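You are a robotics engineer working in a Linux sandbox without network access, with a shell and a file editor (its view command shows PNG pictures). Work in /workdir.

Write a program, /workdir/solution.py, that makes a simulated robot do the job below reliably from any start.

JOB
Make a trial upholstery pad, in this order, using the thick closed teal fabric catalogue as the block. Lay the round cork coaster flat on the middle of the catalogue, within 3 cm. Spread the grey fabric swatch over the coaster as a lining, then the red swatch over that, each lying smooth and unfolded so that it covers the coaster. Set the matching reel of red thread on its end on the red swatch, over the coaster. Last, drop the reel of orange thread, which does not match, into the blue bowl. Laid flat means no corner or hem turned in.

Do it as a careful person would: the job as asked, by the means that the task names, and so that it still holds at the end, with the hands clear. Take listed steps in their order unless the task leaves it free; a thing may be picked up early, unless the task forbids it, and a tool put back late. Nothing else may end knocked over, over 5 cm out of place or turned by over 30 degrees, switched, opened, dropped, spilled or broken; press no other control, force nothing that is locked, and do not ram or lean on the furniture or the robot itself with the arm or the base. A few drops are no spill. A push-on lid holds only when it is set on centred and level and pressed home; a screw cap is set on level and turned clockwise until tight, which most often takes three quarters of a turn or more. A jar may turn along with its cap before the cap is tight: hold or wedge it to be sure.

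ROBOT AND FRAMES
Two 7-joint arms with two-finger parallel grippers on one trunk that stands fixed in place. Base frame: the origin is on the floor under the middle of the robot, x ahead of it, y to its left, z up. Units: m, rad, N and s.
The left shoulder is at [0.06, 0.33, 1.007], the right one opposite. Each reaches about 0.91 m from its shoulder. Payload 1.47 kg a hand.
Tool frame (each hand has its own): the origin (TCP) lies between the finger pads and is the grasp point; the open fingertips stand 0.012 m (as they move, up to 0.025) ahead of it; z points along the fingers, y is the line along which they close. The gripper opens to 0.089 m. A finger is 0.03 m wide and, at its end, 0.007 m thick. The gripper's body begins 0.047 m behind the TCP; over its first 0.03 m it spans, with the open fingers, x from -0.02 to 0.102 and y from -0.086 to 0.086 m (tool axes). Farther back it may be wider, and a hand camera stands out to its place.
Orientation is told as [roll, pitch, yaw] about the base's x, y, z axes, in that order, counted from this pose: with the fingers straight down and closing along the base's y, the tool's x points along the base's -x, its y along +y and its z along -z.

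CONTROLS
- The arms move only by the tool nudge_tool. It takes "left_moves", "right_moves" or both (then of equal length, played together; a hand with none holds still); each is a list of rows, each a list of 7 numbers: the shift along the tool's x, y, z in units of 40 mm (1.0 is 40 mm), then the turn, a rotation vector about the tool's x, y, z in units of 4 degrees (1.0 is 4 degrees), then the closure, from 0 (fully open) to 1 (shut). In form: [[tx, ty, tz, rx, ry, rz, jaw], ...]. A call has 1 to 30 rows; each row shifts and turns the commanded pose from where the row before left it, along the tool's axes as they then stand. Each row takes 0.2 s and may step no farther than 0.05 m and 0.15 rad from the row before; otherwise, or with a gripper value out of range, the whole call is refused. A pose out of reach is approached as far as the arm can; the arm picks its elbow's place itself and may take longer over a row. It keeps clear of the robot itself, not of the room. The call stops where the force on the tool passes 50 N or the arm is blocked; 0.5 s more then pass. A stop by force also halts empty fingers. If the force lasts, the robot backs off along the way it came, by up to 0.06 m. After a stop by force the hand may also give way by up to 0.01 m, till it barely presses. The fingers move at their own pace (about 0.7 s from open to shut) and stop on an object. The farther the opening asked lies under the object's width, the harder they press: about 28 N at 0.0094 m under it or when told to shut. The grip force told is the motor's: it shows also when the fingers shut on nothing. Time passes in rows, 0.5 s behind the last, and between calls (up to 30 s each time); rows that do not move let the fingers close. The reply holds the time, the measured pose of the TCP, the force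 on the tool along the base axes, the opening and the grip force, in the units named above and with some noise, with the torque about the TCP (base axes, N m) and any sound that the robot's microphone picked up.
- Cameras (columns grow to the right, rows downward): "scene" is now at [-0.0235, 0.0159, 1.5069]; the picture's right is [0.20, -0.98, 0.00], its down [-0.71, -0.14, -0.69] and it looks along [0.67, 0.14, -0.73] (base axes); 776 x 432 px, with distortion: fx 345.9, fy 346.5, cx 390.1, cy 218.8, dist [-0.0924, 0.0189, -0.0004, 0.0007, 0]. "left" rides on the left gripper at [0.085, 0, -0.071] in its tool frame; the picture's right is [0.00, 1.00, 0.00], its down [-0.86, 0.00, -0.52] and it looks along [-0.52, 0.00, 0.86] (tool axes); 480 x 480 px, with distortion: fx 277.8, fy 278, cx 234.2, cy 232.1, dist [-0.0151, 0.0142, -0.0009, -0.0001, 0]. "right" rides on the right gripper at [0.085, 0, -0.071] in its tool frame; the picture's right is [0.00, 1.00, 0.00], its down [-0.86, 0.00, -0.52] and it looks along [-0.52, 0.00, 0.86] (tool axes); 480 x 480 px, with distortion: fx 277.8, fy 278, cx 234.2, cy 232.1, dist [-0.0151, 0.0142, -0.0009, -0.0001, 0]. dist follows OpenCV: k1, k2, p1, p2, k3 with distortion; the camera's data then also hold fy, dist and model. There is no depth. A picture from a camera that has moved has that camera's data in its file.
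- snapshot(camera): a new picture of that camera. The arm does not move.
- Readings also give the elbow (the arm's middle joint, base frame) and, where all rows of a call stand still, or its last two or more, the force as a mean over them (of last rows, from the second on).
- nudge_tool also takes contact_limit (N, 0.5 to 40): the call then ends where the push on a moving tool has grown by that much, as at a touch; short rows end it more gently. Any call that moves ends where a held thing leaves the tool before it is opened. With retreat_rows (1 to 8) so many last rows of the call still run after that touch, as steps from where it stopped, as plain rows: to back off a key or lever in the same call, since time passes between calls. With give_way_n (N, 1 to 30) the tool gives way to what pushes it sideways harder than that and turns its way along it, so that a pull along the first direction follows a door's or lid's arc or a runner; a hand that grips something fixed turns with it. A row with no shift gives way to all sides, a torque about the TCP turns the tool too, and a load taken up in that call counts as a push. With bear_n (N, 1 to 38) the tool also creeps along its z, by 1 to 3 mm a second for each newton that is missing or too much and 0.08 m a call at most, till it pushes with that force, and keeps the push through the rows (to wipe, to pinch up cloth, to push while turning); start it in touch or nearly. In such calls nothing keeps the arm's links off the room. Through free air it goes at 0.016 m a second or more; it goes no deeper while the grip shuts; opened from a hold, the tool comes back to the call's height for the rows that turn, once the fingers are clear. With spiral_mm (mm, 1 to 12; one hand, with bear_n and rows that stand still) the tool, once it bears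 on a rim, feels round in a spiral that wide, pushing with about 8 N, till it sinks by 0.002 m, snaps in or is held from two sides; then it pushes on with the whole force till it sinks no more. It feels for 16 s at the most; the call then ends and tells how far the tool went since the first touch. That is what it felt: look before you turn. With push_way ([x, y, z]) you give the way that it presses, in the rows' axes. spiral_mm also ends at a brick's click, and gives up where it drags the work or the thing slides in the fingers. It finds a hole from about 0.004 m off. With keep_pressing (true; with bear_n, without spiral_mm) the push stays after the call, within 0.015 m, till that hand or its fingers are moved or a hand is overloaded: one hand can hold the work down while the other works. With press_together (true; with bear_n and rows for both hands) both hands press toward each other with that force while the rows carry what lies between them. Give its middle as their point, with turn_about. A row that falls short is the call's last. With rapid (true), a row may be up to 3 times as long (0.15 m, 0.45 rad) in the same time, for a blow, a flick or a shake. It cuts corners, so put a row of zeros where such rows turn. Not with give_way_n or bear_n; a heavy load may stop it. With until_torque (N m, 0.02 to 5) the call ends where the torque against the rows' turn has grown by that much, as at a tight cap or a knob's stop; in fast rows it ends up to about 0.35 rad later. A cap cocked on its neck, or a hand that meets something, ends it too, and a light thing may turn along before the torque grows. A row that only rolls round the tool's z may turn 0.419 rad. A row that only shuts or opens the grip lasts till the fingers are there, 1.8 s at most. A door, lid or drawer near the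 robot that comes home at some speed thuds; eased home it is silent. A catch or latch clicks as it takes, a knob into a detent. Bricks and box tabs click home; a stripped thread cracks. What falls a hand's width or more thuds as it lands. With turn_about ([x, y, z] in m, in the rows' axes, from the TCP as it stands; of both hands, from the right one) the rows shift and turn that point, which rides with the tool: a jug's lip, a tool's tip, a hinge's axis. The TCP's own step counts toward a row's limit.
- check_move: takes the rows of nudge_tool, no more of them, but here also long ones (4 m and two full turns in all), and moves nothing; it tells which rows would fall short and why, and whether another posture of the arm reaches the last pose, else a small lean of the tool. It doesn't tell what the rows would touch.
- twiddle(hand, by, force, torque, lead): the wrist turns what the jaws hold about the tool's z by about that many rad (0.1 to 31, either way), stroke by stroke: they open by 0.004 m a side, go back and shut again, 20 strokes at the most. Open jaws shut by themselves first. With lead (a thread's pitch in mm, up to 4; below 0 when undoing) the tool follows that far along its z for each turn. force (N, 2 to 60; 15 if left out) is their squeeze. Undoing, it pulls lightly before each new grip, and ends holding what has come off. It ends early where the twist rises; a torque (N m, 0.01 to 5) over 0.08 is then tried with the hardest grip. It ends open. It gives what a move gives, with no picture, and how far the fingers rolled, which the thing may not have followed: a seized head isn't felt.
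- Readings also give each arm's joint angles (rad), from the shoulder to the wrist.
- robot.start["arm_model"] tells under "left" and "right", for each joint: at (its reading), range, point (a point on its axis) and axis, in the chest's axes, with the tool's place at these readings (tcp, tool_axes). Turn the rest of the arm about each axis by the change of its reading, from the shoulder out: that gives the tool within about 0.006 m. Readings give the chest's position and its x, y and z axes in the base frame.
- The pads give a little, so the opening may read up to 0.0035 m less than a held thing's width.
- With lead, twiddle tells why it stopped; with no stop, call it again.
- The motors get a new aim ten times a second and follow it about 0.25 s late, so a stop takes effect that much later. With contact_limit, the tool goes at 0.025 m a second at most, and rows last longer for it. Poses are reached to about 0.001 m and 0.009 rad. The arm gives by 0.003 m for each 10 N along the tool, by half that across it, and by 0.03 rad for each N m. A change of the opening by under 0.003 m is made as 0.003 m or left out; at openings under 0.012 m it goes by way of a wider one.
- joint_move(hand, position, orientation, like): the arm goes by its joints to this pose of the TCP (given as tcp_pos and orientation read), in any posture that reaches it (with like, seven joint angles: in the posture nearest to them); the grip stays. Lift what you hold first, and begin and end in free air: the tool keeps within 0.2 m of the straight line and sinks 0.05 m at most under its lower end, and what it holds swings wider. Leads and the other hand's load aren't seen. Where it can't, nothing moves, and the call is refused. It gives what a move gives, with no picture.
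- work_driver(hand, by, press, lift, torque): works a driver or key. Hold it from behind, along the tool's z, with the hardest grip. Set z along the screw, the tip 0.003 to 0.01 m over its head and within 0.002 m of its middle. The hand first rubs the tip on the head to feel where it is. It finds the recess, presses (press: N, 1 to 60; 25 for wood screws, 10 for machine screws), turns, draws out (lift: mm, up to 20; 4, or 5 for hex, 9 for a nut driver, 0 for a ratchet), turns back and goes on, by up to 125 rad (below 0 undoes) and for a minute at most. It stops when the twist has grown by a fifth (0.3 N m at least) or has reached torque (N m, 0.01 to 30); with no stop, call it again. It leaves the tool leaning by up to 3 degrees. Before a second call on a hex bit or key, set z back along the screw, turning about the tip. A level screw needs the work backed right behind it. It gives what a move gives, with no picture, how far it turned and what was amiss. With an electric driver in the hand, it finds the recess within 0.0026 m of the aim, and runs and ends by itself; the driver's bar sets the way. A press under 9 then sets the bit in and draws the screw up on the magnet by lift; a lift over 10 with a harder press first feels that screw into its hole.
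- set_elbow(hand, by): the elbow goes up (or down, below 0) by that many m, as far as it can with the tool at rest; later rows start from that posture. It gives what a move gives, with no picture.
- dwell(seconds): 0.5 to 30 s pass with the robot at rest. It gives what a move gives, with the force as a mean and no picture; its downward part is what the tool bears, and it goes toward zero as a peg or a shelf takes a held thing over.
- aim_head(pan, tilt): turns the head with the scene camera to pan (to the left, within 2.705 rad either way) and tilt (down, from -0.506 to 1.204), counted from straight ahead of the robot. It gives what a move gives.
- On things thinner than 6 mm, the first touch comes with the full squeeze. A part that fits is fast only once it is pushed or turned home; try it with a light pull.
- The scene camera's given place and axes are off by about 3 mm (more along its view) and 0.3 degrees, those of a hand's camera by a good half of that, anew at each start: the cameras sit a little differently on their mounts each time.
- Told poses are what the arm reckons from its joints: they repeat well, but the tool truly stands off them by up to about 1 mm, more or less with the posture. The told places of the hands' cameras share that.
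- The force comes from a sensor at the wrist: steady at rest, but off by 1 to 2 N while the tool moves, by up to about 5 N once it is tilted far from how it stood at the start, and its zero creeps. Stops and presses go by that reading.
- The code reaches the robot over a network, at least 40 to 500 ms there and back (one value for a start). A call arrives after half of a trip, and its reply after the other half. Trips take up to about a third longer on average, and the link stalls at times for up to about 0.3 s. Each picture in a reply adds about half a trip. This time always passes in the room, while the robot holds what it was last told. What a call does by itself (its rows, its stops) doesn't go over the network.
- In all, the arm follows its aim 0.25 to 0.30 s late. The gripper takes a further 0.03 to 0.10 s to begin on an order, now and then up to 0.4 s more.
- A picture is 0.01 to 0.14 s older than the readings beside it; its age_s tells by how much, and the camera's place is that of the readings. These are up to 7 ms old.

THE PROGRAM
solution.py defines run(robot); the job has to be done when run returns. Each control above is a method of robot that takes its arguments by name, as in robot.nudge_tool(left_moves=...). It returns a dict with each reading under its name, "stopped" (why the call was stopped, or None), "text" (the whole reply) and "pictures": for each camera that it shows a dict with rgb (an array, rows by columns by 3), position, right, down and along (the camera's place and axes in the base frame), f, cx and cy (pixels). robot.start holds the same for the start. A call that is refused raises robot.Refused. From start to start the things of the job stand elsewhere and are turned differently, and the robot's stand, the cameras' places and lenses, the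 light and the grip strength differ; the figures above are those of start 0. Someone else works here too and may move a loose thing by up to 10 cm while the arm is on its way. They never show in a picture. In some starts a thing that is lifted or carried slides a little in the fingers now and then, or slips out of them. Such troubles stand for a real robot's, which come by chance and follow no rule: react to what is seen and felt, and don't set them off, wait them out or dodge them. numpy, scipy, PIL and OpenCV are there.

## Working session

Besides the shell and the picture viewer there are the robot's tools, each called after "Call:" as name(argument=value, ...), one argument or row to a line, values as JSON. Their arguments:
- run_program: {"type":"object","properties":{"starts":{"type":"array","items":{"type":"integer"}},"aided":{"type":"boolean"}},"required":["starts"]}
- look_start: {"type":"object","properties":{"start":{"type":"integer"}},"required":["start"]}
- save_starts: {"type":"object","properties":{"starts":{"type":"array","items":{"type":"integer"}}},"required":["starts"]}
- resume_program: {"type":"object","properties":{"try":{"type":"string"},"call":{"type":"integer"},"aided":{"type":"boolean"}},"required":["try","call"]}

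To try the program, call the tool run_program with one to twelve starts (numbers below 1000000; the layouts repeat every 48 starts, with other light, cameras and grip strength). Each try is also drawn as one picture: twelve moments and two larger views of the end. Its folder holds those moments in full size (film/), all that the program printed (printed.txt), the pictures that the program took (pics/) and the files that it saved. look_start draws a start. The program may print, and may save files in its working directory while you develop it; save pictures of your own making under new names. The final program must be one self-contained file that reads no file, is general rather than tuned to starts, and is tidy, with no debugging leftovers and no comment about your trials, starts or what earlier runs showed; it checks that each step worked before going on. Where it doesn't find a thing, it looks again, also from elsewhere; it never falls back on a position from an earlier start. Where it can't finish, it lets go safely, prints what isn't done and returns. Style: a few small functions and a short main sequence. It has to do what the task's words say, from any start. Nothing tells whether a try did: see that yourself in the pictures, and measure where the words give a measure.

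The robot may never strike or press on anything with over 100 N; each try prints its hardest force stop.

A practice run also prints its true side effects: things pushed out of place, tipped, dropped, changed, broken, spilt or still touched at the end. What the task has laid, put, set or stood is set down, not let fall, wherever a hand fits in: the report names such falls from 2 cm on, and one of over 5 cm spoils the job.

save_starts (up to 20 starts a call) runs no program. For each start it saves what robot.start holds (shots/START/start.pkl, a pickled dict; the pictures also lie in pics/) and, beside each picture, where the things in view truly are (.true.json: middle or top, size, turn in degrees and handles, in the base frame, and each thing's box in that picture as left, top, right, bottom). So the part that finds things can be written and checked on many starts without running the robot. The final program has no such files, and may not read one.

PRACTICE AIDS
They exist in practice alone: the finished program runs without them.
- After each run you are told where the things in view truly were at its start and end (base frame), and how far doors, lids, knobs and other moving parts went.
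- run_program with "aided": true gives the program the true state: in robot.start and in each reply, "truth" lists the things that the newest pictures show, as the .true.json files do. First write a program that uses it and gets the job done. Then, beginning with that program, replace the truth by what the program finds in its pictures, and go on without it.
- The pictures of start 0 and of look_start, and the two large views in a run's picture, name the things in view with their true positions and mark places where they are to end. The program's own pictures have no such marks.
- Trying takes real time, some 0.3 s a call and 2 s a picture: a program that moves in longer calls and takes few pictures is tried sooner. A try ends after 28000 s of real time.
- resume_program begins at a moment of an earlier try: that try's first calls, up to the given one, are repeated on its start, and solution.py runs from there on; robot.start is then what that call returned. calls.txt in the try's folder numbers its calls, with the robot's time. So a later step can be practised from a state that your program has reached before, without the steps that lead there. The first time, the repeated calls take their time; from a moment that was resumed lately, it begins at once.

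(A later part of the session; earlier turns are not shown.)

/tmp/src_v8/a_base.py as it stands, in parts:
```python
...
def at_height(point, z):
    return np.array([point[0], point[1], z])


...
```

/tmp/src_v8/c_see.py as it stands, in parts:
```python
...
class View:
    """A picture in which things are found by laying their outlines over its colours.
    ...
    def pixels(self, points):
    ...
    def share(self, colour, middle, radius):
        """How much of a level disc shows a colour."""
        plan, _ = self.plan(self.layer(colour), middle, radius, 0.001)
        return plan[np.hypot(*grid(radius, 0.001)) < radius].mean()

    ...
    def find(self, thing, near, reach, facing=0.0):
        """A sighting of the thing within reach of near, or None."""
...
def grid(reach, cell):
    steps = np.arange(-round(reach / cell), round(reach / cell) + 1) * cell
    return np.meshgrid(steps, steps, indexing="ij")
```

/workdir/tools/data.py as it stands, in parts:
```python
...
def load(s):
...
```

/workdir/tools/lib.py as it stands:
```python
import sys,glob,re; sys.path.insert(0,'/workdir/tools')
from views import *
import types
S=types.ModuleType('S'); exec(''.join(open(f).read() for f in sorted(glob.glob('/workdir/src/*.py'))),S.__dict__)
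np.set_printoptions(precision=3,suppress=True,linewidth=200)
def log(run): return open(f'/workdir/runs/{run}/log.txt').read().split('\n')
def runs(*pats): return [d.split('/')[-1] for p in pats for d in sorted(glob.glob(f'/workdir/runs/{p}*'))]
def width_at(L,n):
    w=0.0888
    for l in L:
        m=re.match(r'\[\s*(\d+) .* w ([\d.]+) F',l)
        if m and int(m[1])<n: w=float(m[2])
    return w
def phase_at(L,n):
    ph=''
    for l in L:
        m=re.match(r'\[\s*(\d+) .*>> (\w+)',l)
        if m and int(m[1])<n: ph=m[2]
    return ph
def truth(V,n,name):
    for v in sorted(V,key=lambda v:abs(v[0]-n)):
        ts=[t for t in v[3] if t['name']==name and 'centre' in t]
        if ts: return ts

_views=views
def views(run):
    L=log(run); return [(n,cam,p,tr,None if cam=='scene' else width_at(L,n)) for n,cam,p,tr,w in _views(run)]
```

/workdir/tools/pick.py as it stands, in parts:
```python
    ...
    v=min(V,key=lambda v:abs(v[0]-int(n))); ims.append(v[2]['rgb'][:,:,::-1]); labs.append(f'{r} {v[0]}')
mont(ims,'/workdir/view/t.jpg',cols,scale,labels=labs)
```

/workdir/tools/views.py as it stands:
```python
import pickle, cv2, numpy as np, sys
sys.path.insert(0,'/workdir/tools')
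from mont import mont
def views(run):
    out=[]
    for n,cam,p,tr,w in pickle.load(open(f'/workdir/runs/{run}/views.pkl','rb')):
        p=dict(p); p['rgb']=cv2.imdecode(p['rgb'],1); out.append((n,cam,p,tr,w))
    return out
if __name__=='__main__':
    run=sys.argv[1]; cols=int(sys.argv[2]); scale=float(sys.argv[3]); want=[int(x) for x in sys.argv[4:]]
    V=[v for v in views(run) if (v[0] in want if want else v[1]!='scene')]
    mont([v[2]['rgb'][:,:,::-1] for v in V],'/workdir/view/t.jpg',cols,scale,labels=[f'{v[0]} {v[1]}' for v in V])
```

Call:
run_program(
  starts=[204,205,206,207,208,209,210,211,212,213,214,215],
)

```text
start 204: the program ran to its end; ended at 314 s after 173 calls; force stops 0; side effects: none; picture: runs/054_start204/film.png
truly, at the start (base frame, m): coaster middle [0.621, 0.377, 0.753], turned 51.0 degrees; fabric catalogue middle [0.599, -0.043, 0.764], turned 3.0 degrees; fabric swatch middle [0.846, 0.039, 0.751], its own corners [[0.779, 0.103, 0.751], [0.783, -0.026, 0.751], [0.912, -0.024, 0.751], [0.908, 0.105, 0.751]], 100% lying open; coaster top [0.621, 0.377, 0.756], turned 51.0 degrees; fabric swatch middle [0.846, -0.121, 0.751], its own corners [[0.784, -0.052, 0.752], [0.778, -0.182, 0.751], [0.907, -0.189, 0.751], [0.913, -0.059, 0.751]], 100% lying open; thread spool middle [0.754, -0.273, 0.771], turned 8.0 degrees; thread spool middle [0.546, -0.295, 0.771], turned -83.0 degrees; slop bowl middle [0.575, -0.595, 0.793], turned -74.0 degrees
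truly, at the end (base frame, m): fabric catalogue middle [0.599, -0.043, 0.764], turned 3.0 degrees; fabric swatch middle [0.605, -0.045, 0.783], its own corners [[0.53, 0.008, 0.779], [0.554, -0.119, 0.779], [0.681, -0.096, 0.779], [0.653, 0.03, 0.779]], 100% lying open; coaster top [0.602, -0.044, 0.784], turned 76.0 degrees; fabric swatch middle [0.607, -0.045, 0.785], its own corners [[0.53, 0.004, 0.781], [0.56, -0.121, 0.781], [0.682, -0.095, 0.781], [0.655, 0.031, 0.781]], 100% lying open; thread spool middle [0.603, -0.038, 0.808], turned 37.0 degrees; thread spool middle [0.575, -0.597, 0.777], turned -110.0 degrees; slop bowl middle [0.575, -0.595, 0.793], turned -74.0 degrees
truly, parts that move: fabric catalogue cover turns from 0 (shut) to 178 (open) degrees: -0 at the start, -0 to -0 on the way, -0 at the end; sewing drawer slides from 0 (shut) to 320 (open) mm: 0 at the start, 0 to 0 on the way, 0 at the end; sticky lint roll turns from 0 (shut) to 360 (open) degrees: -0 at the start, -0 to -0 on the way, -0 at the end; dial turns from 0 (shut) to 355 (open) degrees: 0 at the start, 0 to 0 on the way, 0 at the end; linen drawer slides from 0 (shut) to 320 (open) mm: 0 at the start, 0 to 0 on the way, 0 at the end; iron heat dial turns from 0 (shut) to 270 (open) degrees: 0 at the start, 0 to 0 on the way, 0 at the end

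start 205: the program ran to its end; ended at 351 s after 171 calls; force stops 0; side effects: none; picture: runs/054_start205/film.png
truly, at the start (base frame, m): coaster middle [0.548, 0.523, 0.753], turned -77.0 degrees; fabric catalogue middle [0.472, 0.097, 0.764], turned 179.0 degrees; fabric swatch middle [0.746, 0.139, 0.751], its own corners [[0.679, 0.203, 0.751], [0.683, 0.074, 0.751], [0.812, 0.076, 0.751], [0.808, 0.205, 0.751]], 100% lying open; coaster top [0.548, 0.523, 0.756], turned -77.0 degrees; fabric swatch middle [0.746, -0.021, 0.751], its own corners [[0.684, 0.047, 0.752], [0.678, -0.082, 0.751], [0.807, -0.089, 0.751], [0.813, 0.04, 0.751]], 100% lying open; thread spool middle [0.642, -0.082, 0.771], turned -131.0 degrees; thread spool middle [0.499, -0.077, 0.771], turned 67.0 degrees; slop bowl middle [0.525, -0.514, 0.793], turned 54.0 degrees; fabric catalogue cover middle [0.472, 0.094, 0.776], turned to -0.0 degrees (shut 0.0, open 178.0); spare sofa leg middle [0.75, -0.21, 0.879], turned -86.0 degrees
truly, at the end (base frame, m): fabric catalogue middle [0.472, 0.097, 0.764], turned 179.0 degrees; fabric swatch middle [0.474, 0.1, 0.783], its own corners [[0.409, 0.165, 0.779], [0.41, 0.036, 0.779], [0.538, 0.037, 0.779], [0.535, 0.166, 0.779]], 100% lying open; coaster top [0.473, 0.096, 0.784], turned -57.0 degrees; fabric swatch middle [0.476, 0.106, 0.785], its own corners [[0.424, 0.181, 0.779], [0.404, 0.053, 0.78], [0.531, 0.033, 0.781], [0.545, 0.162, 0.779]], 100% lying open; thread spool middle [0.472, 0.101, 0.808], turned -93.0 degrees; thread spool middle [0.543, -0.518, 0.77], turned 71.0 degrees; slop bowl middle [0.525, -0.514, 0.793], turned 54.0 degrees
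truly, parts that move: fabric catalogue cover turns from 0 (shut) to 178 (open) degrees: -0 at the start, -0 to -0 on the way, -0 at the end; sewing drawer slides from 0 (shut) to 320 (open) mm: 0 at the start, 0 to 0 on the way, 0 at the end; sticky lint roll turns from 0 (shut) to 360 (open) degrees: -0 at the start, -0 to -0 on the way, -0 at the end; dial turns from 0 (shut) to 355 (open) degrees: 0 at the start, 0 to 0 on the way, 0 at the end; linen drawer slides from 0 (shut) to 320 (open) mm: 0 at the start, 0 to 0 on the way, 0 at the end; iron heat dial turns from 0 (shut) to 270 (open) degrees: 0 at the start, 0 to 0 on the way, 0 at the end

start 206: the program ran to its end; ended at 337 s after 176 calls; force stops 0; side effects: none; picture: runs/054_start206/film.png
truly, at the start (base frame, m): coaster middle [0.489, 0.301, 0.753], turned 132.0 degrees; fabric catalogue middle [0.497, 0.068, 0.764], turned 135.0 degrees; fabric swatch middle [0.746, 0.139, 0.751], its own corners [[0.679, 0.203, 0.751], [0.683, 0.074, 0.751], [0.812, 0.076, 0.751], [0.808, 0.205, 0.751]], 100% lying open; coaster top [0.489, 0.301, 0.756], turned 132.0 degrees; fabric swatch middle [0.746, -0.021, 0.751], its own corners [[0.684, 0.047, 0.752], [0.678, -0.082, 0.751], [0.807, -0.089, 0.751], [0.813, 0.04, 0.751]], 100% lying open; thread spool middle [0.451, -0.125, 0.771], turned 176.0 degrees; thread spool middle [0.441, -0.271, 0.771], turned -30.0 degrees; slop bowl middle [0.516, -0.535, 0.793], turned 156.0 degrees; fabric catalogue cover middle [0.495, 0.065, 0.776], turned to -0.0 degrees (shut 0.0, open 178.0)
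truly, at the end (base frame, m): fabric catalogue middle [0.516, 0.044, 0.764], turned 136.0 degrees; fabric swatch middle [0.518, 0.048, 0.783], its own corners [[0.514, 0.139, 0.779], [0.428, 0.043, 0.779], [0.524, -0.043, 0.779], [0.608, 0.055, 0.779]], 100% lying open; coaster top [0.518, 0.048, 0.784], turned 153.0 degrees; fabric swatch middle [0.522, 0.048, 0.785], its own corners [[0.43, 0.049, 0.781], [0.522, -0.042, 0.781], [0.611, 0.044, 0.779], [0.523, 0.137, 0.78]], 100% lying open; thread spool middle [0.515, 0.051, 0.808], turned -169.0 degrees; thread spool middle [0.518, -0.532, 0.777], turned -71.0 degrees; slop bowl middle [0.516, -0.535, 0.793], turned 156.0 degrees
truly, parts that move: fabric catalogue cover turns from 0 (shut) to 178 (open) degrees: -0 at the start, -0 to -0 on the way, -0 at the end; sewing drawer slides from 0 (shut) to 320 (open) mm: 0 at the start, 0 to 0 on the way, 0 at the end; sticky lint roll turns from 0 (shut) to 360 (open) degrees: -0 at the start, -0 to -0 on the way, -0 at the end; left light switch rocker turns from -7 (shut) to 7 (open) degrees: 7 at the start, 7 to 7 on the way, 7 at the end; right light switch rocker turns from -7 (shut) to 7 (open) degrees: 7 at the start, 7 to 7 on the way, 7 at the end; dial turns from 0 (shut) to 355 (open) degrees: 0 at the start, 0 to 0 on the way, 0 at the end; linen drawer slides from 0 (shut) to 320 (open) mm: 0 at the start, 0 to 0 on the way, 0 at the end; iron heat dial turns from 0 (shut) to 270 (open) degrees: 0 at the start, 0 to 0 on the way, 0 at the end

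start 207: the program ran to its end; ended at 457 s after 246 calls; force stops 0; side effects: none; picture: runs/054_start207/film.png
truly, at the start (base frame, m): coaster middle [0.28, 0.565, 0.753], turned 134.0 degrees; fabric catalogue middle [0.471, 0.449, 0.764], turned -31.0 degrees; fabric swatch middle [0.535, 0.662, 0.751], its own corners [[0.442, 0.659, 0.751], [0.537, 0.571, 0.751], [0.626, 0.663, 0.751], [0.532, 0.752, 0.751]], 100% lying open; coaster top [0.28, 0.565, 0.756], turned 134.0 degrees; fabric swatch middle [0.648, 0.548, 0.751], its own corners [[0.556, 0.553, 0.752], [0.643, 0.457, 0.751], [0.74, 0.544, 0.751], [0.652, 0.639, 0.751]], 100% lying open; thread spool middle [0.377, 0.337, 0.771], turned 26.0 degrees; thread spool middle [0.578, 0.246, 0.771], turned -45.0 degrees; slop bowl middle [0.807, 0.107, 0.793], turned 171.0 degrees
truly, at the end (base frame, m): fabric catalogue middle [0.489, 0.407, 0.764], turned -33.0 degrees; fabric swatch middle [0.495, 0.411, 0.783], its own corners [[0.483, 0.5, 0.779], [0.407, 0.404, 0.779], [0.506, 0.321, 0.779], [0.58, 0.427, 0.779]], 97% lying open; coaster top [0.491, 0.408, 0.784], turned 147.0 degrees; fabric swatch middle [0.498, 0.414, 0.786], its own corners [[0.479, 0.501, 0.781], [0.412, 0.392, 0.78], [0.521, 0.326, 0.78], [0.584, 0.439, 0.779]], 100% lying open; thread spool middle [0.492, 0.411, 0.808], turned 110.0 degrees; thread spool middle [0.806, 0.108, 0.777], turned -53.0 degrees; slop bowl middle [0.807, 0.107, 0.793], turned 171.0 degrees
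truly, parts that move: fabric catalogue cover turns from 0 (shut) to 178 (open) degrees: -0 at the start, -0 to -0 on the way, -0 at the end; sewing drawer slides from 0 (shut) to 320 (open) mm: 0 at the start, 0 to 0 on the way, 0 at the end; sticky lint roll turns from 0 (shut) to 360 (open) degrees: -0 at the start, -0 to -0 on the way, -0 at the end; dial turns from 0 (shut) to 355 (open) degrees: 0 at the start, 0 to 0 on the way, 0 at the end; linen drawer slides from 0 (shut) to 320 (open) mm: 0 at the start, 0 to 0 on the way, 0 at the end

start 208: the program ran to its end; ended at 275 s after 152 calls; force stops 0; side effects: none; picture: runs/054_start208/film.png
truly, at the start (base frame, m): coaster middle [0.583, 0.29, 0.753], turned -127.0 degrees; fabric catalogue middle [0.519, -0.074, 0.764], turned -75.0 degrees; fabric swatch middle [0.796, 0.039, 0.751], its own corners [[0.729, 0.103, 0.751], [0.733, -0.026, 0.751], [0.862, -0.024, 0.751], [0.858, 0.105, 0.751]], 100% lying open; coaster top [0.583, 0.29, 0.756], turned -127.0 degrees; fabric swatch middle [0.796, -0.121, 0.751], its own corners [[0.734, -0.053, 0.752], [0.728, -0.182, 0.751], [0.857, -0.189, 0.751], [0.863, -0.06, 0.751]], 100% lying open; thread spool middle [0.599, -0.262, 0.771], turned -164.0 degrees; thread spool middle [0.482, -0.29, 0.771], turned -104.0 degrees; slop bowl middle [0.56, -0.465, 0.793], turned -39.0 degrees; fabric catalogue cover middle [0.522, -0.074, 0.776], turned to -0.0 degrees (shut 0.0, open 178.0); spare sofa leg middle [0.8, -0.31, 0.879], turned -86.0 degrees
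truly, at the end (base frame, m): fabric catalogue middle [0.519, -0.075, 0.764], turned -75.0 degrees; fabric swatch middle [0.524, -0.075, 0.783], its own corners [[0.567, 0.005, 0.779], [0.443, -0.034, 0.779], [0.484, -0.156, 0.779], [0.605, -0.111, 0.779]], 100% lying open; coaster top [0.522, -0.076, 0.784], turned -99.0 degrees; fabric swatch middle [0.52, -0.069, 0.785], its own corners [[0.443, -0.02, 0.78], [0.473, -0.146, 0.78], [0.598, -0.117, 0.781], [0.565, 0.008, 0.78]], 100% lying open; thread spool middle [0.523, -0.072, 0.808], turned -112.0 degrees; thread spool middle [0.562, -0.464, 0.777], turned -127.0 degrees; slop bowl middle [0.56, -0.465, 0.793], turned -39.0 degrees
truly, parts that move: fabric catalogue cover turns from 0 (shut) to 178 (open) degrees: -0 at the start, -0 to -0 on the way, -0 at the end; sewing drawer slides from 0 (shut) to 320 (open) mm: 0 at the start, 0 to 0 on the way, 0 at the end; sticky lint roll turns from 0 (shut) to 360 (open) degrees: -0 at the start, -0 to -0 on the way, -0 at the end; dial turns from 0 (shut) to 355 (open) degrees: 0 at the start, 0 to 0 on the way, 0 at the end; linen drawer slides from 0 (shut) to 320 (open) mm: 0 at the start, 0 to 0 on the way, 0 at the end

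start 209: the program ran to its end; ended at 321 s after 173 calls; force stops 0; side effects: none; picture: runs/054_start209/film.png
truly, at the start (base frame, m): coaster middle [0.631, 0.46, 0.753], turned -89.0 degrees; fabric catalogue middle [0.582, 0.278, 0.764], turned -3.0 degrees; fabric swatch middle [0.796, 0.139, 0.751], its own corners [[0.729, 0.203, 0.751], [0.733, 0.074, 0.751], [0.862, 0.076, 0.751], [0.858, 0.205, 0.751]], 100% lying open; coaster top [0.631, 0.46, 0.756], turned -89.0 degrees; fabric swatch middle [0.796, -0.021, 0.751], its own corners [[0.734, 0.047, 0.752], [0.728, -0.082, 0.751], [0.857, -0.089, 0.751], [0.863, 0.04, 0.751]], 100% lying open; thread spool middle [0.592, -0.128, 0.771], turned 96.0 degrees; thread spool middle [0.472, 0.014, 0.771], turned 7.0 degrees; slop bowl middle [0.602, -0.279, 0.793], turned -146.0 degrees; fabric catalogue cover middle [0.582, 0.282, 0.776], turned to -0.0 degrees (shut 0.0, open 178.0)
truly, at the end (base frame, m): fabric catalogue middle [0.582, 0.278, 0.764], turned -3.0 degrees; fabric swatch middle [0.586, 0.274, 0.783], its own corners [[0.521, 0.34, 0.779], [0.523, 0.211, 0.779], [0.649, 0.209, 0.779], [0.65, 0.338, 0.779]], 100% lying open; coaster top [0.583, 0.279, 0.784], turned -61.0 degrees; fabric swatch middle [0.583, 0.285, 0.785], its own corners [[0.524, 0.354, 0.78], [0.516, 0.225, 0.78], [0.644, 0.217, 0.781], [0.648, 0.346, 0.78]], 100% lying open; thread spool middle [0.587, 0.278, 0.808], turned 119.0 degrees; thread spool middle [0.603, -0.281, 0.777], turned -2.0 degrees; slop bowl middle [0.602, -0.279, 0.793], turned -146.0 degrees
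truly, parts that move: fabric catalogue cover turns from 0 (shut) to 178 (open) degrees: -0 at the start, -0 to -0 on the way, -0 at the end; sticky lint roll turns from 0 (shut) to 360 (open) degrees: -0 at the start, -0 to -0 on the way, -0 at the end; sewing drawer slides from 0 (shut) to 320 (open) mm: 0 at the start, 0 to 0 on the way, 0 at the end; dial turns from 0 (shut) to 355 (open) degrees: 0 at the start, 0 to 0 on the way, 0 at the end

start 210: the program ran to its end; ended at 349 s after 184 calls; force stops 0; side effects: none; picture: runs/054_start210/film.png
truly, at the start (base frame, m): coaster middle [0.56, 0.315, 0.753], turned -57.0 degrees; fabric catalogue middle [0.587, -0.089, 0.764], turned 13.0 degrees; fabric swatch middle [0.796, 0.039, 0.751], its own corners [[0.729, 0.103, 0.751], [0.733, -0.026, 0.751], [0.862, -0.024, 0.751], [0.858, 0.105, 0.751]], 100% lying open; coaster top [0.56, 0.315, 0.756], turned -57.0 degrees; fabric swatch middle [0.796, -0.121, 0.751], its own corners [[0.734, -0.052, 0.752], [0.728, -0.182, 0.751], [0.857, -0.189, 0.751], [0.863, -0.059, 0.751]], 100% lying open; thread spool middle [0.693, -0.319, 0.771], turned -123.0 degrees; thread spool middle [0.612, -0.234, 0.771], turned -36.0 degrees; slop bowl middle [0.553, -0.359, 0.793], turned -11.0 degrees; fabric catalogue cover middle [0.587, -0.086, 0.776], turned to -0.0 degrees (shut 0.0, open 178.0)
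truly, at the end (base frame, m): fabric catalogue middle [0.587, -0.089, 0.764], turned 13.0 degrees; fabric swatch middle [0.591, -0.093, 0.783], its own corners [[0.653, -0.025, 0.779], [0.524, -0.033, 0.779], [0.531, -0.161, 0.779], [0.66, -0.15, 0.779]], 100% lying open; coaster top [0.589, -0.092, 0.784], turned -28.0 degrees; fabric swatch middle [0.591, -0.092, 0.785], its own corners [[0.508, -0.051, 0.779], [0.552, -0.173, 0.779], [0.67, -0.134, 0.779], [0.631, -0.012, 0.779]], 100% lying open; thread spool middle [0.586, -0.089, 0.808], turned -96.0 degrees; thread spool middle [0.552, -0.358, 0.777], turned 3.0 degrees; slop bowl middle [0.553, -0.359, 0.793], turned -11.0 degrees
truly, parts that move: fabric catalogue cover turns from 0 (shut) to 178 (open) degrees: -0 at the start, -0 to -0 on the way, -0 at the end; sewing drawer slides from 0 (shut) to 320 (open) mm: 0 at the start, 0 to 0 on the way, 0 at the end; sticky lint roll turns from 0 (shut) to 360 (open) degrees: -0 at the start, -0 to -0 on the way, -0 at the end; dial turns from 0 (shut) to 355 (open) degrees: 0 at the start, 0 to 0 on the way, 0 at the end

start 211: the program ran to its end; ended at 296 s after 163 calls; force stops 0; side effects: none; picture: runs/054_start211/film.png
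truly, at the start (base frame, m): coaster middle [0.541, 0.187, 0.753], turned -146.0 degrees; fabric catalogue middle [0.621, -0.177, 0.764], turned 16.0 degrees; fabric swatch middle [0.846, 0.039, 0.751], its own corners [[0.779, 0.103, 0.751], [0.783, -0.026, 0.751], [0.912, -0.024, 0.751], [0.908, 0.105, 0.751]], 100% lying open; coaster top [0.541, 0.187, 0.756], turned -146.0 degrees; fabric swatch middle [0.846, -0.121, 0.751], its own corners [[0.784, -0.053, 0.752], [0.778, -0.182, 0.751], [0.907, -0.189, 0.751], [0.913, -0.06, 0.751]], 100% lying open; thread spool middle [0.518, -0.411, 0.771], turned -176.0 degrees; thread spool middle [0.673, -0.493, 0.771], turned 96.0 degrees; slop bowl middle [0.615, -0.636, 0.793], turned 82.0 degrees; fabric catalogue cover middle [0.62, -0.173, 0.776], turned to -0.0 degrees (shut 0.0, open 178.0)
truly, at the end (base frame, m): fabric catalogue middle [0.621, -0.177, 0.764], turned 16.0 degrees; fabric swatch middle [0.624, -0.187, 0.783], its own corners [[0.675, -0.111, 0.779], [0.548, -0.137, 0.779], [0.574, -0.263, 0.779], [0.7, -0.234, 0.779]], 100% lying open; coaster top [0.619, -0.183, 0.784], turned -123.0 degrees; fabric swatch middle [0.626, -0.183, 0.785], its own corners [[0.538, -0.159, 0.779], [0.605, -0.269, 0.779], [0.712, -0.209, 0.779], [0.648, -0.097, 0.779]], 100% lying open; thread spool middle [0.618, -0.179, 0.808], turned -153.0 degrees; thread spool middle [0.618, -0.635, 0.777], turned 98.0 degrees; slop bowl middle [0.615, -0.636, 0.793], turned 82.0 degrees
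truly, parts that move: fabric catalogue cover turns from 0 (shut) to 178 (open) degrees: -0 at the start, -0 to -0 on the way, -0 at the end; sewing drawer slides from 0 (shut) to 320 (open) mm: 0 at the start, 0 to 0 on the way, 0 at the end; sticky lint roll turns from 0 (shut) to 360 (open) degrees: -0 at the start, -0 to -0 on the way, -0 at the end; dial turns from 0 (shut) to 355 (open) degrees: 0 at the start, 0 to 0 on the way, 0 at the end; linen drawer slides from 0 (shut) to 320 (open) mm: 0 at the start, 0 to 0 on the way, 0 at the end; iron heat dial turns from 0 (shut) to 270 (open) degrees: 0 at the start, 0 to 0 on the way, 0 at the end

start 212: the program ran to its end; ended at 360 s after 186 calls; force stops 0; side effects: none; picture: runs/054_start212/film.png
truly, at the start (base frame, m): coaster middle [0.648, 0.324, 0.753], turned 96.0 degrees; fabric catalogue middle [0.535, 0.103, 0.764], turned 91.0 degrees; fabric swatch middle [0.796, 0.089, 0.751], its own corners [[0.729, 0.153, 0.751], [0.733, 0.024, 0.751], [0.862, 0.026, 0.751], [0.858, 0.155, 0.751]], 100% lying open; coaster top [0.648, 0.324, 0.756], turned 96.0 degrees; fabric swatch middle [0.796, -0.071, 0.751], its own corners [[0.734, -0.002, 0.752], [0.728, -0.132, 0.751], [0.857, -0.139, 0.751], [0.863, -0.009, 0.751]], 100% lying open; thread spool middle [0.541, -0.263, 0.771], turned -71.0 degrees; thread spool middle [0.7, -0.251, 0.771], turned -23.0 degrees; slop bowl middle [0.523, -0.559, 0.793], turned -40.0 degrees; fabric catalogue cover middle [0.532, 0.103, 0.776], turned to -0.0 degrees (shut 0.0, open 178.0)
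truly, at the end (base frame, m): fabric catalogue middle [0.536, 0.103, 0.764], turned 91.0 degrees; fabric swatch middle [0.542, 0.104, 0.783], its own corners [[0.483, 0.174, 0.779], [0.473, 0.046, 0.779], [0.601, 0.035, 0.779], [0.608, 0.165, 0.779]], 100% lying open; coaster top [0.541, 0.1, 0.784], turned 122.0 degrees; fabric swatch middle [0.548, 0.098, 0.785], its own corners [[0.474, 0.152, 0.781], [0.496, 0.025, 0.779], [0.618, 0.043, 0.779], [0.601, 0.171, 0.78]], 100% lying open; thread spool middle [0.539, 0.101, 0.808], turned -32.0 degrees; thread spool middle [0.522, -0.558, 0.777], turned -16.0 degrees; slop bowl middle [0.523, -0.559, 0.793], turned -40.0 degrees
truly, parts that move: fabric catalogue cover turns from 0 (shut) to 178 (open) degrees: -0 at the start, -0 to -0 on the way, -0 at the end; sewing drawer slides from 0 (shut) to 320 (open) mm: 0 at the start, 0 to 0 on the way, 0 at the end; sticky lint roll turns from 0 (shut) to 360 (open) degrees: -0 at the start, -0 to -0 on the way, -0 at the end; dial turns from 0 (shut) to 355 (open) degrees: 0 at the start, 0 to 0 on the way, 0 at the end; linen drawer slides from 0 (shut) to 320 (open) mm: 0 at the start, 0 to 0 on the way, 0 at the end; iron heat dial turns from 0 (shut) to 270 (open) degrees: 0 at the start, 0 to 0 on the way, 0 at the end

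start 213: the program ran to its end; ended at 418 s after 229 calls; force stops 0; side effects: none; picture: runs/054_start213/film.png
truly, at the start (base frame, m): coaster middle [0.563, 0.353, 0.753], turned 31.0 degrees; fabric catalogue middle [0.532, -0.018, 0.764], turned 63.0 degrees; fabric swatch middle [0.796, 0.089, 0.751], its own corners [[0.729, 0.153, 0.751], [0.733, 0.024, 0.751], [0.862, 0.026, 0.751], [0.858, 0.155, 0.751]], 100% lying open; coaster top [0.563, 0.353, 0.756], turned 31.0 degrees; fabric swatch middle [0.796, -0.071, 0.751], its own corners [[0.734, -0.002, 0.752], [0.728, -0.132, 0.751], [0.857, -0.139, 0.751], [0.863, -0.009, 0.751]], 100% lying open; thread spool middle [0.48, -0.23, 0.771], turned -48.0 degrees; thread spool middle [0.696, -0.206, 0.771], turned 36.0 degrees; slop bowl middle [0.616, -0.333, 0.793], turned -178.0 degrees; fabric catalogue cover middle [0.529, -0.016, 0.776], turned to -0.0 degrees (shut 0.0, open 178.0)
truly, at the end (base frame, m): fabric catalogue middle [0.532, -0.018, 0.764], turned 63.0 degrees; fabric swatch middle [0.535, -0.017, 0.783], its own corners [[0.493, 0.064, 0.779], [0.456, -0.059, 0.779], [0.579, -0.097, 0.779], [0.613, 0.028, 0.779]], 100% lying open; coaster top [0.534, -0.018, 0.784], turned 61.0 degrees; fabric swatch middle [0.532, -0.019, 0.786], its own corners [[0.45, -0.058, 0.781], [0.573, -0.096, 0.781], [0.612, 0.018, 0.78], [0.49, 0.059, 0.781]], 98% lying open; thread spool middle [0.535, -0.016, 0.808], turned -29.0 degrees; thread spool middle [0.619, -0.334, 0.777], turned 81.0 degrees; slop bowl middle [0.616, -0.333, 0.793], turned -178.0 degrees
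truly, parts that move: fabric catalogue cover turns from 0 (shut) to 178 (open) degrees: -0 at the start, -0 to -0 on the way, -0 at the end; sewing drawer slides from 0 (shut) to 320 (open) mm: 0 at the start, 0 to 0 on the way, 0 at the end; sticky lint roll turns from 0 (shut) to 360 (open) degrees: -0 at the start, -0 to -0 on the way, -0 at the end; dial turns from 0 (shut) to 355 (open) degrees: 0 at the start, 0 to 0 on the way, 0 at the end

start 214: the program ran to its end; ended at 362 s after 167 calls; force stops 0; side effects: none; picture: runs/054_start214/film.png
truly, at the start (base frame, m): coaster middle [0.474, 0.394, 0.753], turned 37.0 degrees; fabric catalogue middle [0.501, 0.151, 0.764], turned 89.0 degrees; fabric swatch middle [0.746, 0.139, 0.751], its own corners [[0.679, 0.203, 0.751], [0.683, 0.074, 0.751], [0.812, 0.076, 0.751], [0.808, 0.205, 0.751]], 100% lying open; coaster top [0.474, 0.394, 0.756], turned 37.0 degrees; fabric swatch middle [0.746, -0.021, 0.751], its own corners [[0.684, 0.047, 0.752], [0.678, -0.082, 0.751], [0.807, -0.089, 0.751], [0.813, 0.04, 0.751]], 100% lying open; thread spool middle [0.643, -0.175, 0.771], turned -97.0 degrees; thread spool middle [0.447, -0.105, 0.771], turned 73.0 degrees; slop bowl middle [0.508, -0.493, 0.793], turned -26.0 degrees; fabric catalogue cover middle [0.497, 0.151, 0.776], turned to -0.0 degrees (shut 0.0, open 178.0)
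truly, at the end (base frame, m): fabric catalogue middle [0.501, 0.151, 0.764], turned 89.0 degrees; fabric swatch middle [0.5, 0.148, 0.783], its own corners [[0.448, 0.224, 0.779], [0.426, 0.096, 0.779], [0.553, 0.074, 0.779], [0.571, 0.202, 0.779]], 100% lying open; coaster top [0.5, 0.15, 0.784], turned 58.0 degrees; fabric swatch middle [0.5, 0.148, 0.785], its own corners [[0.436, 0.212, 0.779], [0.438, 0.083, 0.78], [0.563, 0.083, 0.779], [0.563, 0.212, 0.78]], 100% lying open; thread spool middle [0.499, 0.152, 0.808], turned -52.0 degrees; thread spool middle [0.527, -0.479, 0.77], turned -112.0 degrees; slop bowl middle [0.508, -0.493, 0.793], turned -26.0 degrees
truly, parts that move: fabric catalogue cover turns from 0 (shut) to 178 (open) degrees: -0 at the start, -0 to -0 on the way, -0 at the end; sewing drawer slides from 0 (shut) to 320 (open) mm: 0 at the start, 0 to 0 on the way, 0 at the end; sticky lint roll turns from 0 (shut) to 360 (open) degrees: -0 at the start, -0 to -0 on the way, -0 at the end; dial turns from 0 (shut) to 355 (open) degrees: 0 at the start, 0 to 0 on the way, 0 at the end; linen drawer slides from 0 (shut) to 320 (open) mm: 0 at the start, 0 to 0 on the way, 0 at the end; iron heat dial turns from 0 (shut) to 270 (open) degrees: 0 at the start, 0 to 0 on the way, 0 at the end

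start 215: the program ran to its end; ended at 321 s after 161 calls; force stops 0; side effects: none; picture: runs/054_start215/film.png
truly, at the start (base frame, m): coaster middle [0.56, 0.466, 0.753], turned -94.0 degrees; fabric catalogue middle [0.556, 0.046, 0.764], turned -124.0 degrees; fabric swatch middle [0.796, 0.089, 0.751], its own corners [[0.729, 0.153, 0.751], [0.733, 0.024, 0.751], [0.862, 0.026, 0.751], [0.858, 0.155, 0.751]], 100% lying open; coaster top [0.56, 0.466, 0.756], turned -94.0 degrees; fabric swatch middle [0.796, -0.071, 0.751], its own corners [[0.734, -0.003, 0.752], [0.728, -0.132, 0.751], [0.857, -0.139, 0.751], [0.863, -0.01, 0.751]], 100% lying open; thread spool middle [0.688, -0.27, 0.771], turned 18.0 degrees; thread spool middle [0.7, -0.137, 0.771], turned -11.0 degrees; slop bowl middle [0.525, -0.366, 0.793], turned -39.0 degrees; fabric catalogue cover middle [0.559, 0.044, 0.776], turned to -0.0 degrees (shut 0.0, open 178.0)
truly, at the end (base frame, m): fabric catalogue middle [0.556, 0.046, 0.764], turned -124.0 degrees; fabric swatch middle [0.559, 0.048, 0.783], its own corners [[0.537, 0.134, 0.779], [0.474, 0.021, 0.779], [0.587, -0.038, 0.779], [0.639, 0.08, 0.779]], 98% lying open; coaster top [0.557, 0.044, 0.784], turned -64.0 degrees; fabric swatch middle [0.554, 0.048, 0.786], its own corners [[0.465, 0.03, 0.779], [0.572, -0.041, 0.78], [0.642, 0.068, 0.78], [0.534, 0.133, 0.78]], 100% lying open; thread spool middle [0.56, 0.045, 0.808], turned 64.0 degrees; thread spool middle [0.526, -0.367, 0.777], turned -14.0 degrees; slop bowl middle [0.525, -0.366, 0.793], turned -39.0 degrees
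truly, parts that move: fabric catalogue cover turns from 0 (shut) to 178 (open) degrees: -0 at the start, -0 to -0 on the way, -0 at the end; sewing drawer slides from 0 (shut) to 320 (open) mm: 0 at the start, 0 to 0 on the way, 0 at the end; sticky lint roll turns from 0 (shut) to 360 (open) degrees: -0 at the start, -0 to -0 on the way, -0 at the end; dial turns from 0 (shut) to 355 (open) degrees: 0 at the start, 0 to 0 on the way, 0 at the end; linen drawer slides from 0 (shut) to 320 (open) mm: 0 at the start, 0 to 0 on the way, 0 at the end
```

```bash
cd /workdir && ls runs/054_start207 runs/054_start207/pics | head -30; head -c 900 $(ls runs/054_start207/pics/*.json | sed -n 8p); echo; ls runs/054_start207/pics | wc -l; head -5 runs/054_start207/calls.txt; cat runs/054_start207/printed.txt
```

```text
runs/054_start207:
calls.txt
film
film.png
pics
printed.txt
solution.py

runs/054_start207/pics:
000_left.json
000_left.png
000_right.json
000_right.png
000_scene.json
000_scene.png
005_scene.json
005_scene.png
009_left.json
009_left.png
011_left.json
011_left.png
014_left.json
014_left.png
016_left.json
016_left.png
018_left.json
018_left.png
021_left.json
021_left.png
023_left.json
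{"position": [0.2858, 0.5718, 1.0153], "right": [0.7328, -0.6805, 0.0011], "down": [-0.6435, -0.6923, 0.3265], "along": [-0.2214, -0.24, -0.9452], "f": 277.8, "cx": 234.2, "cy": 232.1, "fy": 278.0, "dist": [-0.0151, 0.0142, -0.0009, -0.0001, 0], "model": "radial", "age_s": 0.041}
120
1 2.6 s joint_move
2 6.0 s joint_move
3 7.1 s aim_head
4 7.2 s snapshot
5 13.4 s joint_move
```

```bash
cd /workdir && cat > tools/pads.py <<'E'
"""pads.py RUNPREFIX: top-down crops of the pad (last lining, last red swatch, red reel) and of the bowl from a run's own pictures"""
import sys,json,os; sys.path.insert(0,'/workdir/tools')
from lib import *
import cv2
tiles=[]
for r in runs(*sys.argv[1:]):
    best={}
    for f in sorted(glob.glob(f'/workdir/runs/{r}/pics/*.json')):
        if 'scene' in f or os.path.basename(f).startswith('000'): continue
        p=json.load(open(f)); 
        if not os.path.exists(f[:-5]+'.png'): continue
        p={k:(np.array(v) if isinstance(v,list) else v) for k,v in p.items()}; p['rgb']=cv2.imread(f[:-5]+'.png')[...,::-1]
        if p['position'][2]<0.98: continue
        v=S.View(p,0.0888); eye=p['position']; d=p['along']*np.cos(0.27)-p['down']*np.sin(0.27)
        spot=eye+d*(0.75-eye[2])/d[2]
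        n=int(os.path.basename(f)[:3])
        b=v.find(S.CATALOGUE,spot,0.06)
        if not b: continue
        mid=S.at_height(b.at,0.783)
        g,red,w=v.share('grey',mid,0.045),v.share('red',mid,0.045),v.find(S.RED_END,S.at_height(mid,0.786),0.02)
        kind='reel' if w else 'red' if red>0.5 else 'grey' if g>0.5 else None
        if not kind: continue
        x,y=S.grid(0.115,0.115/104); c,s=np.cos(b.turn),np.sin(b.turn)
        px=v.pixels(mid+np.dstack([-(x*c-y*s),-(x*s+y*c),0*x]))
        im=cv2.remap(np.ascontiguousarray(p['rgb'][...,::-1]),px,None,cv2.INTER_CUBIC)
        cv2.putText(im,f"{r[-3:]} #{n}",(3,13),0,0.45,(0,255,255),1)
        best[kind]=im
    tiles+=[best.get(k,np.zeros((209,209,3),np.uint8)) for k in ('grey','red','reel')]
while len(tiles)%6: tiles.append(np.zeros((209,209,3),np.uint8))
cv2.imwrite('/workdir/view/t.jpg',np.vstack([np.hstack(tiles[i:i+6]) for i in range(0,len(tiles),6)]),[1,90])
E
python3 tools/pads.py 054
```

```text
(no output)
```

View /workdir/view/t.jpg

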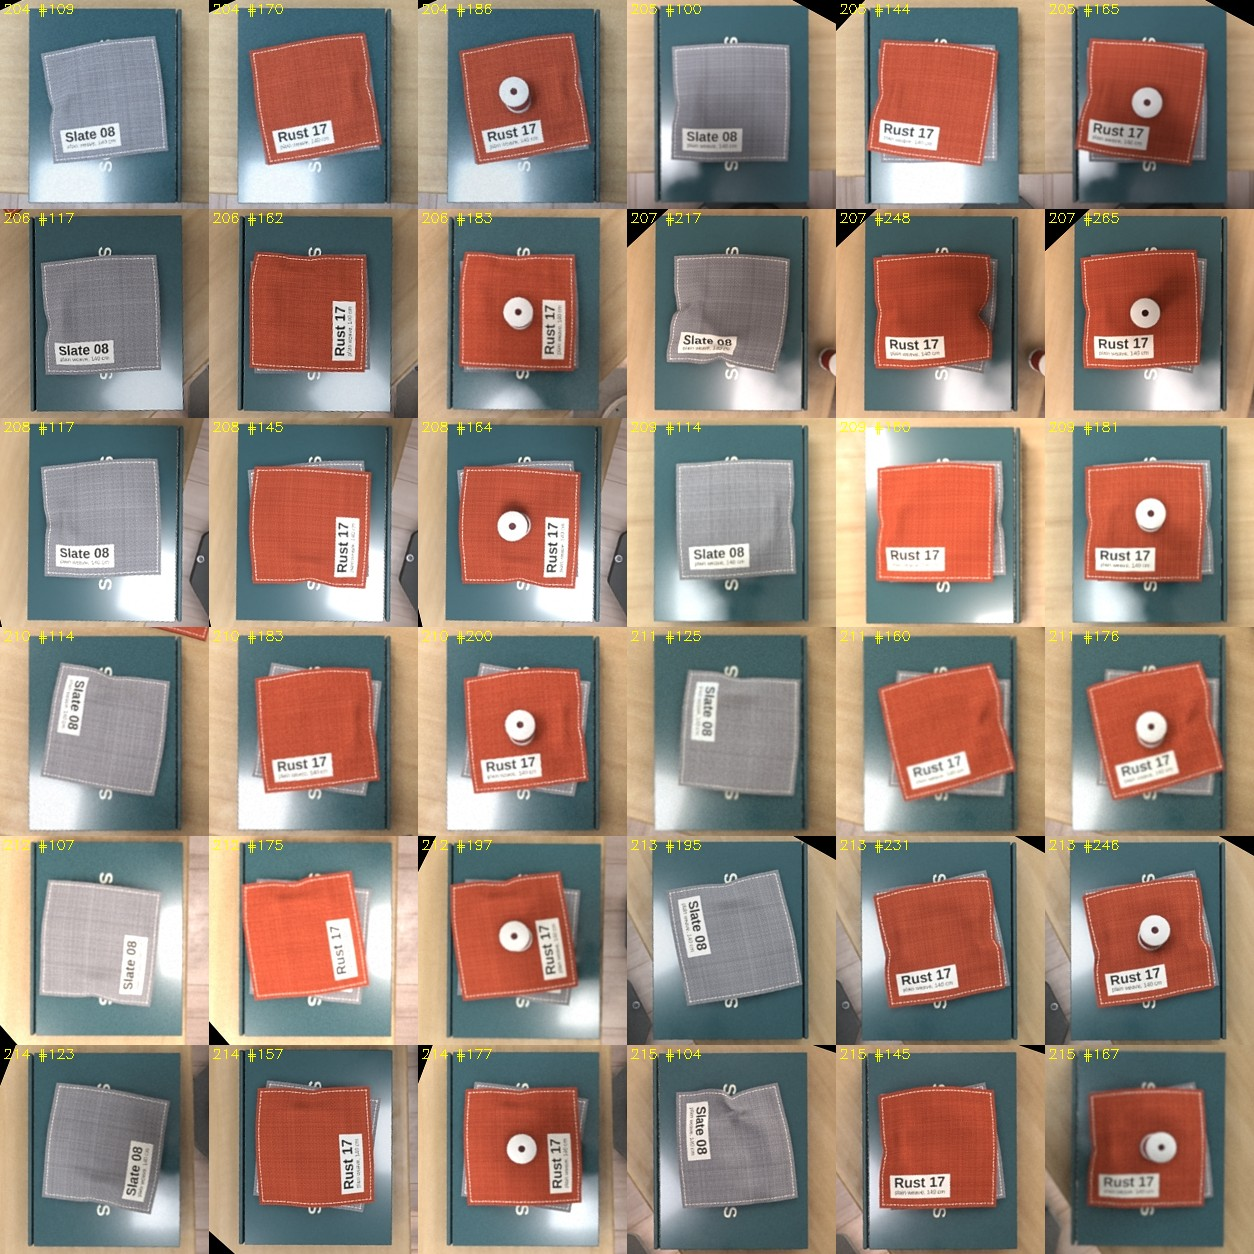

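```bash
cd /workdir && cat > tools/strip.py <<'E'
"""strip.py RUN from to [cols] [size]: the program's own pictures in order"""
import sys,glob,os,cv2,numpy as np
r,a,b=sys.argv[1],int(sys.argv[2]),int(sys.argv[3]); cols=int(sys.argv[4]) if len(sys.argv)>4 else 8; sz=int(sys.argv[5]) if len(sys.argv)>5 else 165
T=[]
for f in sorted(glob.glob(f'/workdir/runs/{r}/pics/*.png')):
    n=int(os.path.basename(f)[:3])
    if a<=n<=b:
        im=cv2.resize(cv2.imread(f),(sz,sz),interpolation=cv2.INTER_AREA); cv2.putText(im,os.path.basename(f)[:5],(2,12),0,0.42,(0,255,255),1); T.append(im)
while len(T)%cols: T.append(np.zeros((sz,sz,3),np.uint8))
cv2.imwrite(sys.argv[6] if len(sys.argv)>6 else '/workdir/view/t.jpg',np.vstack([np.hstack(T[i:i+cols]) for i in range(0,len(T),cols)]),[1,88])
E
python3 tools/strip.py 054_start207 5 220 8 160 view/t.jpg; python3 tools/strip.py 054_start213 50 200 8 160 view/u.jpg
```

```text
(no output)
```

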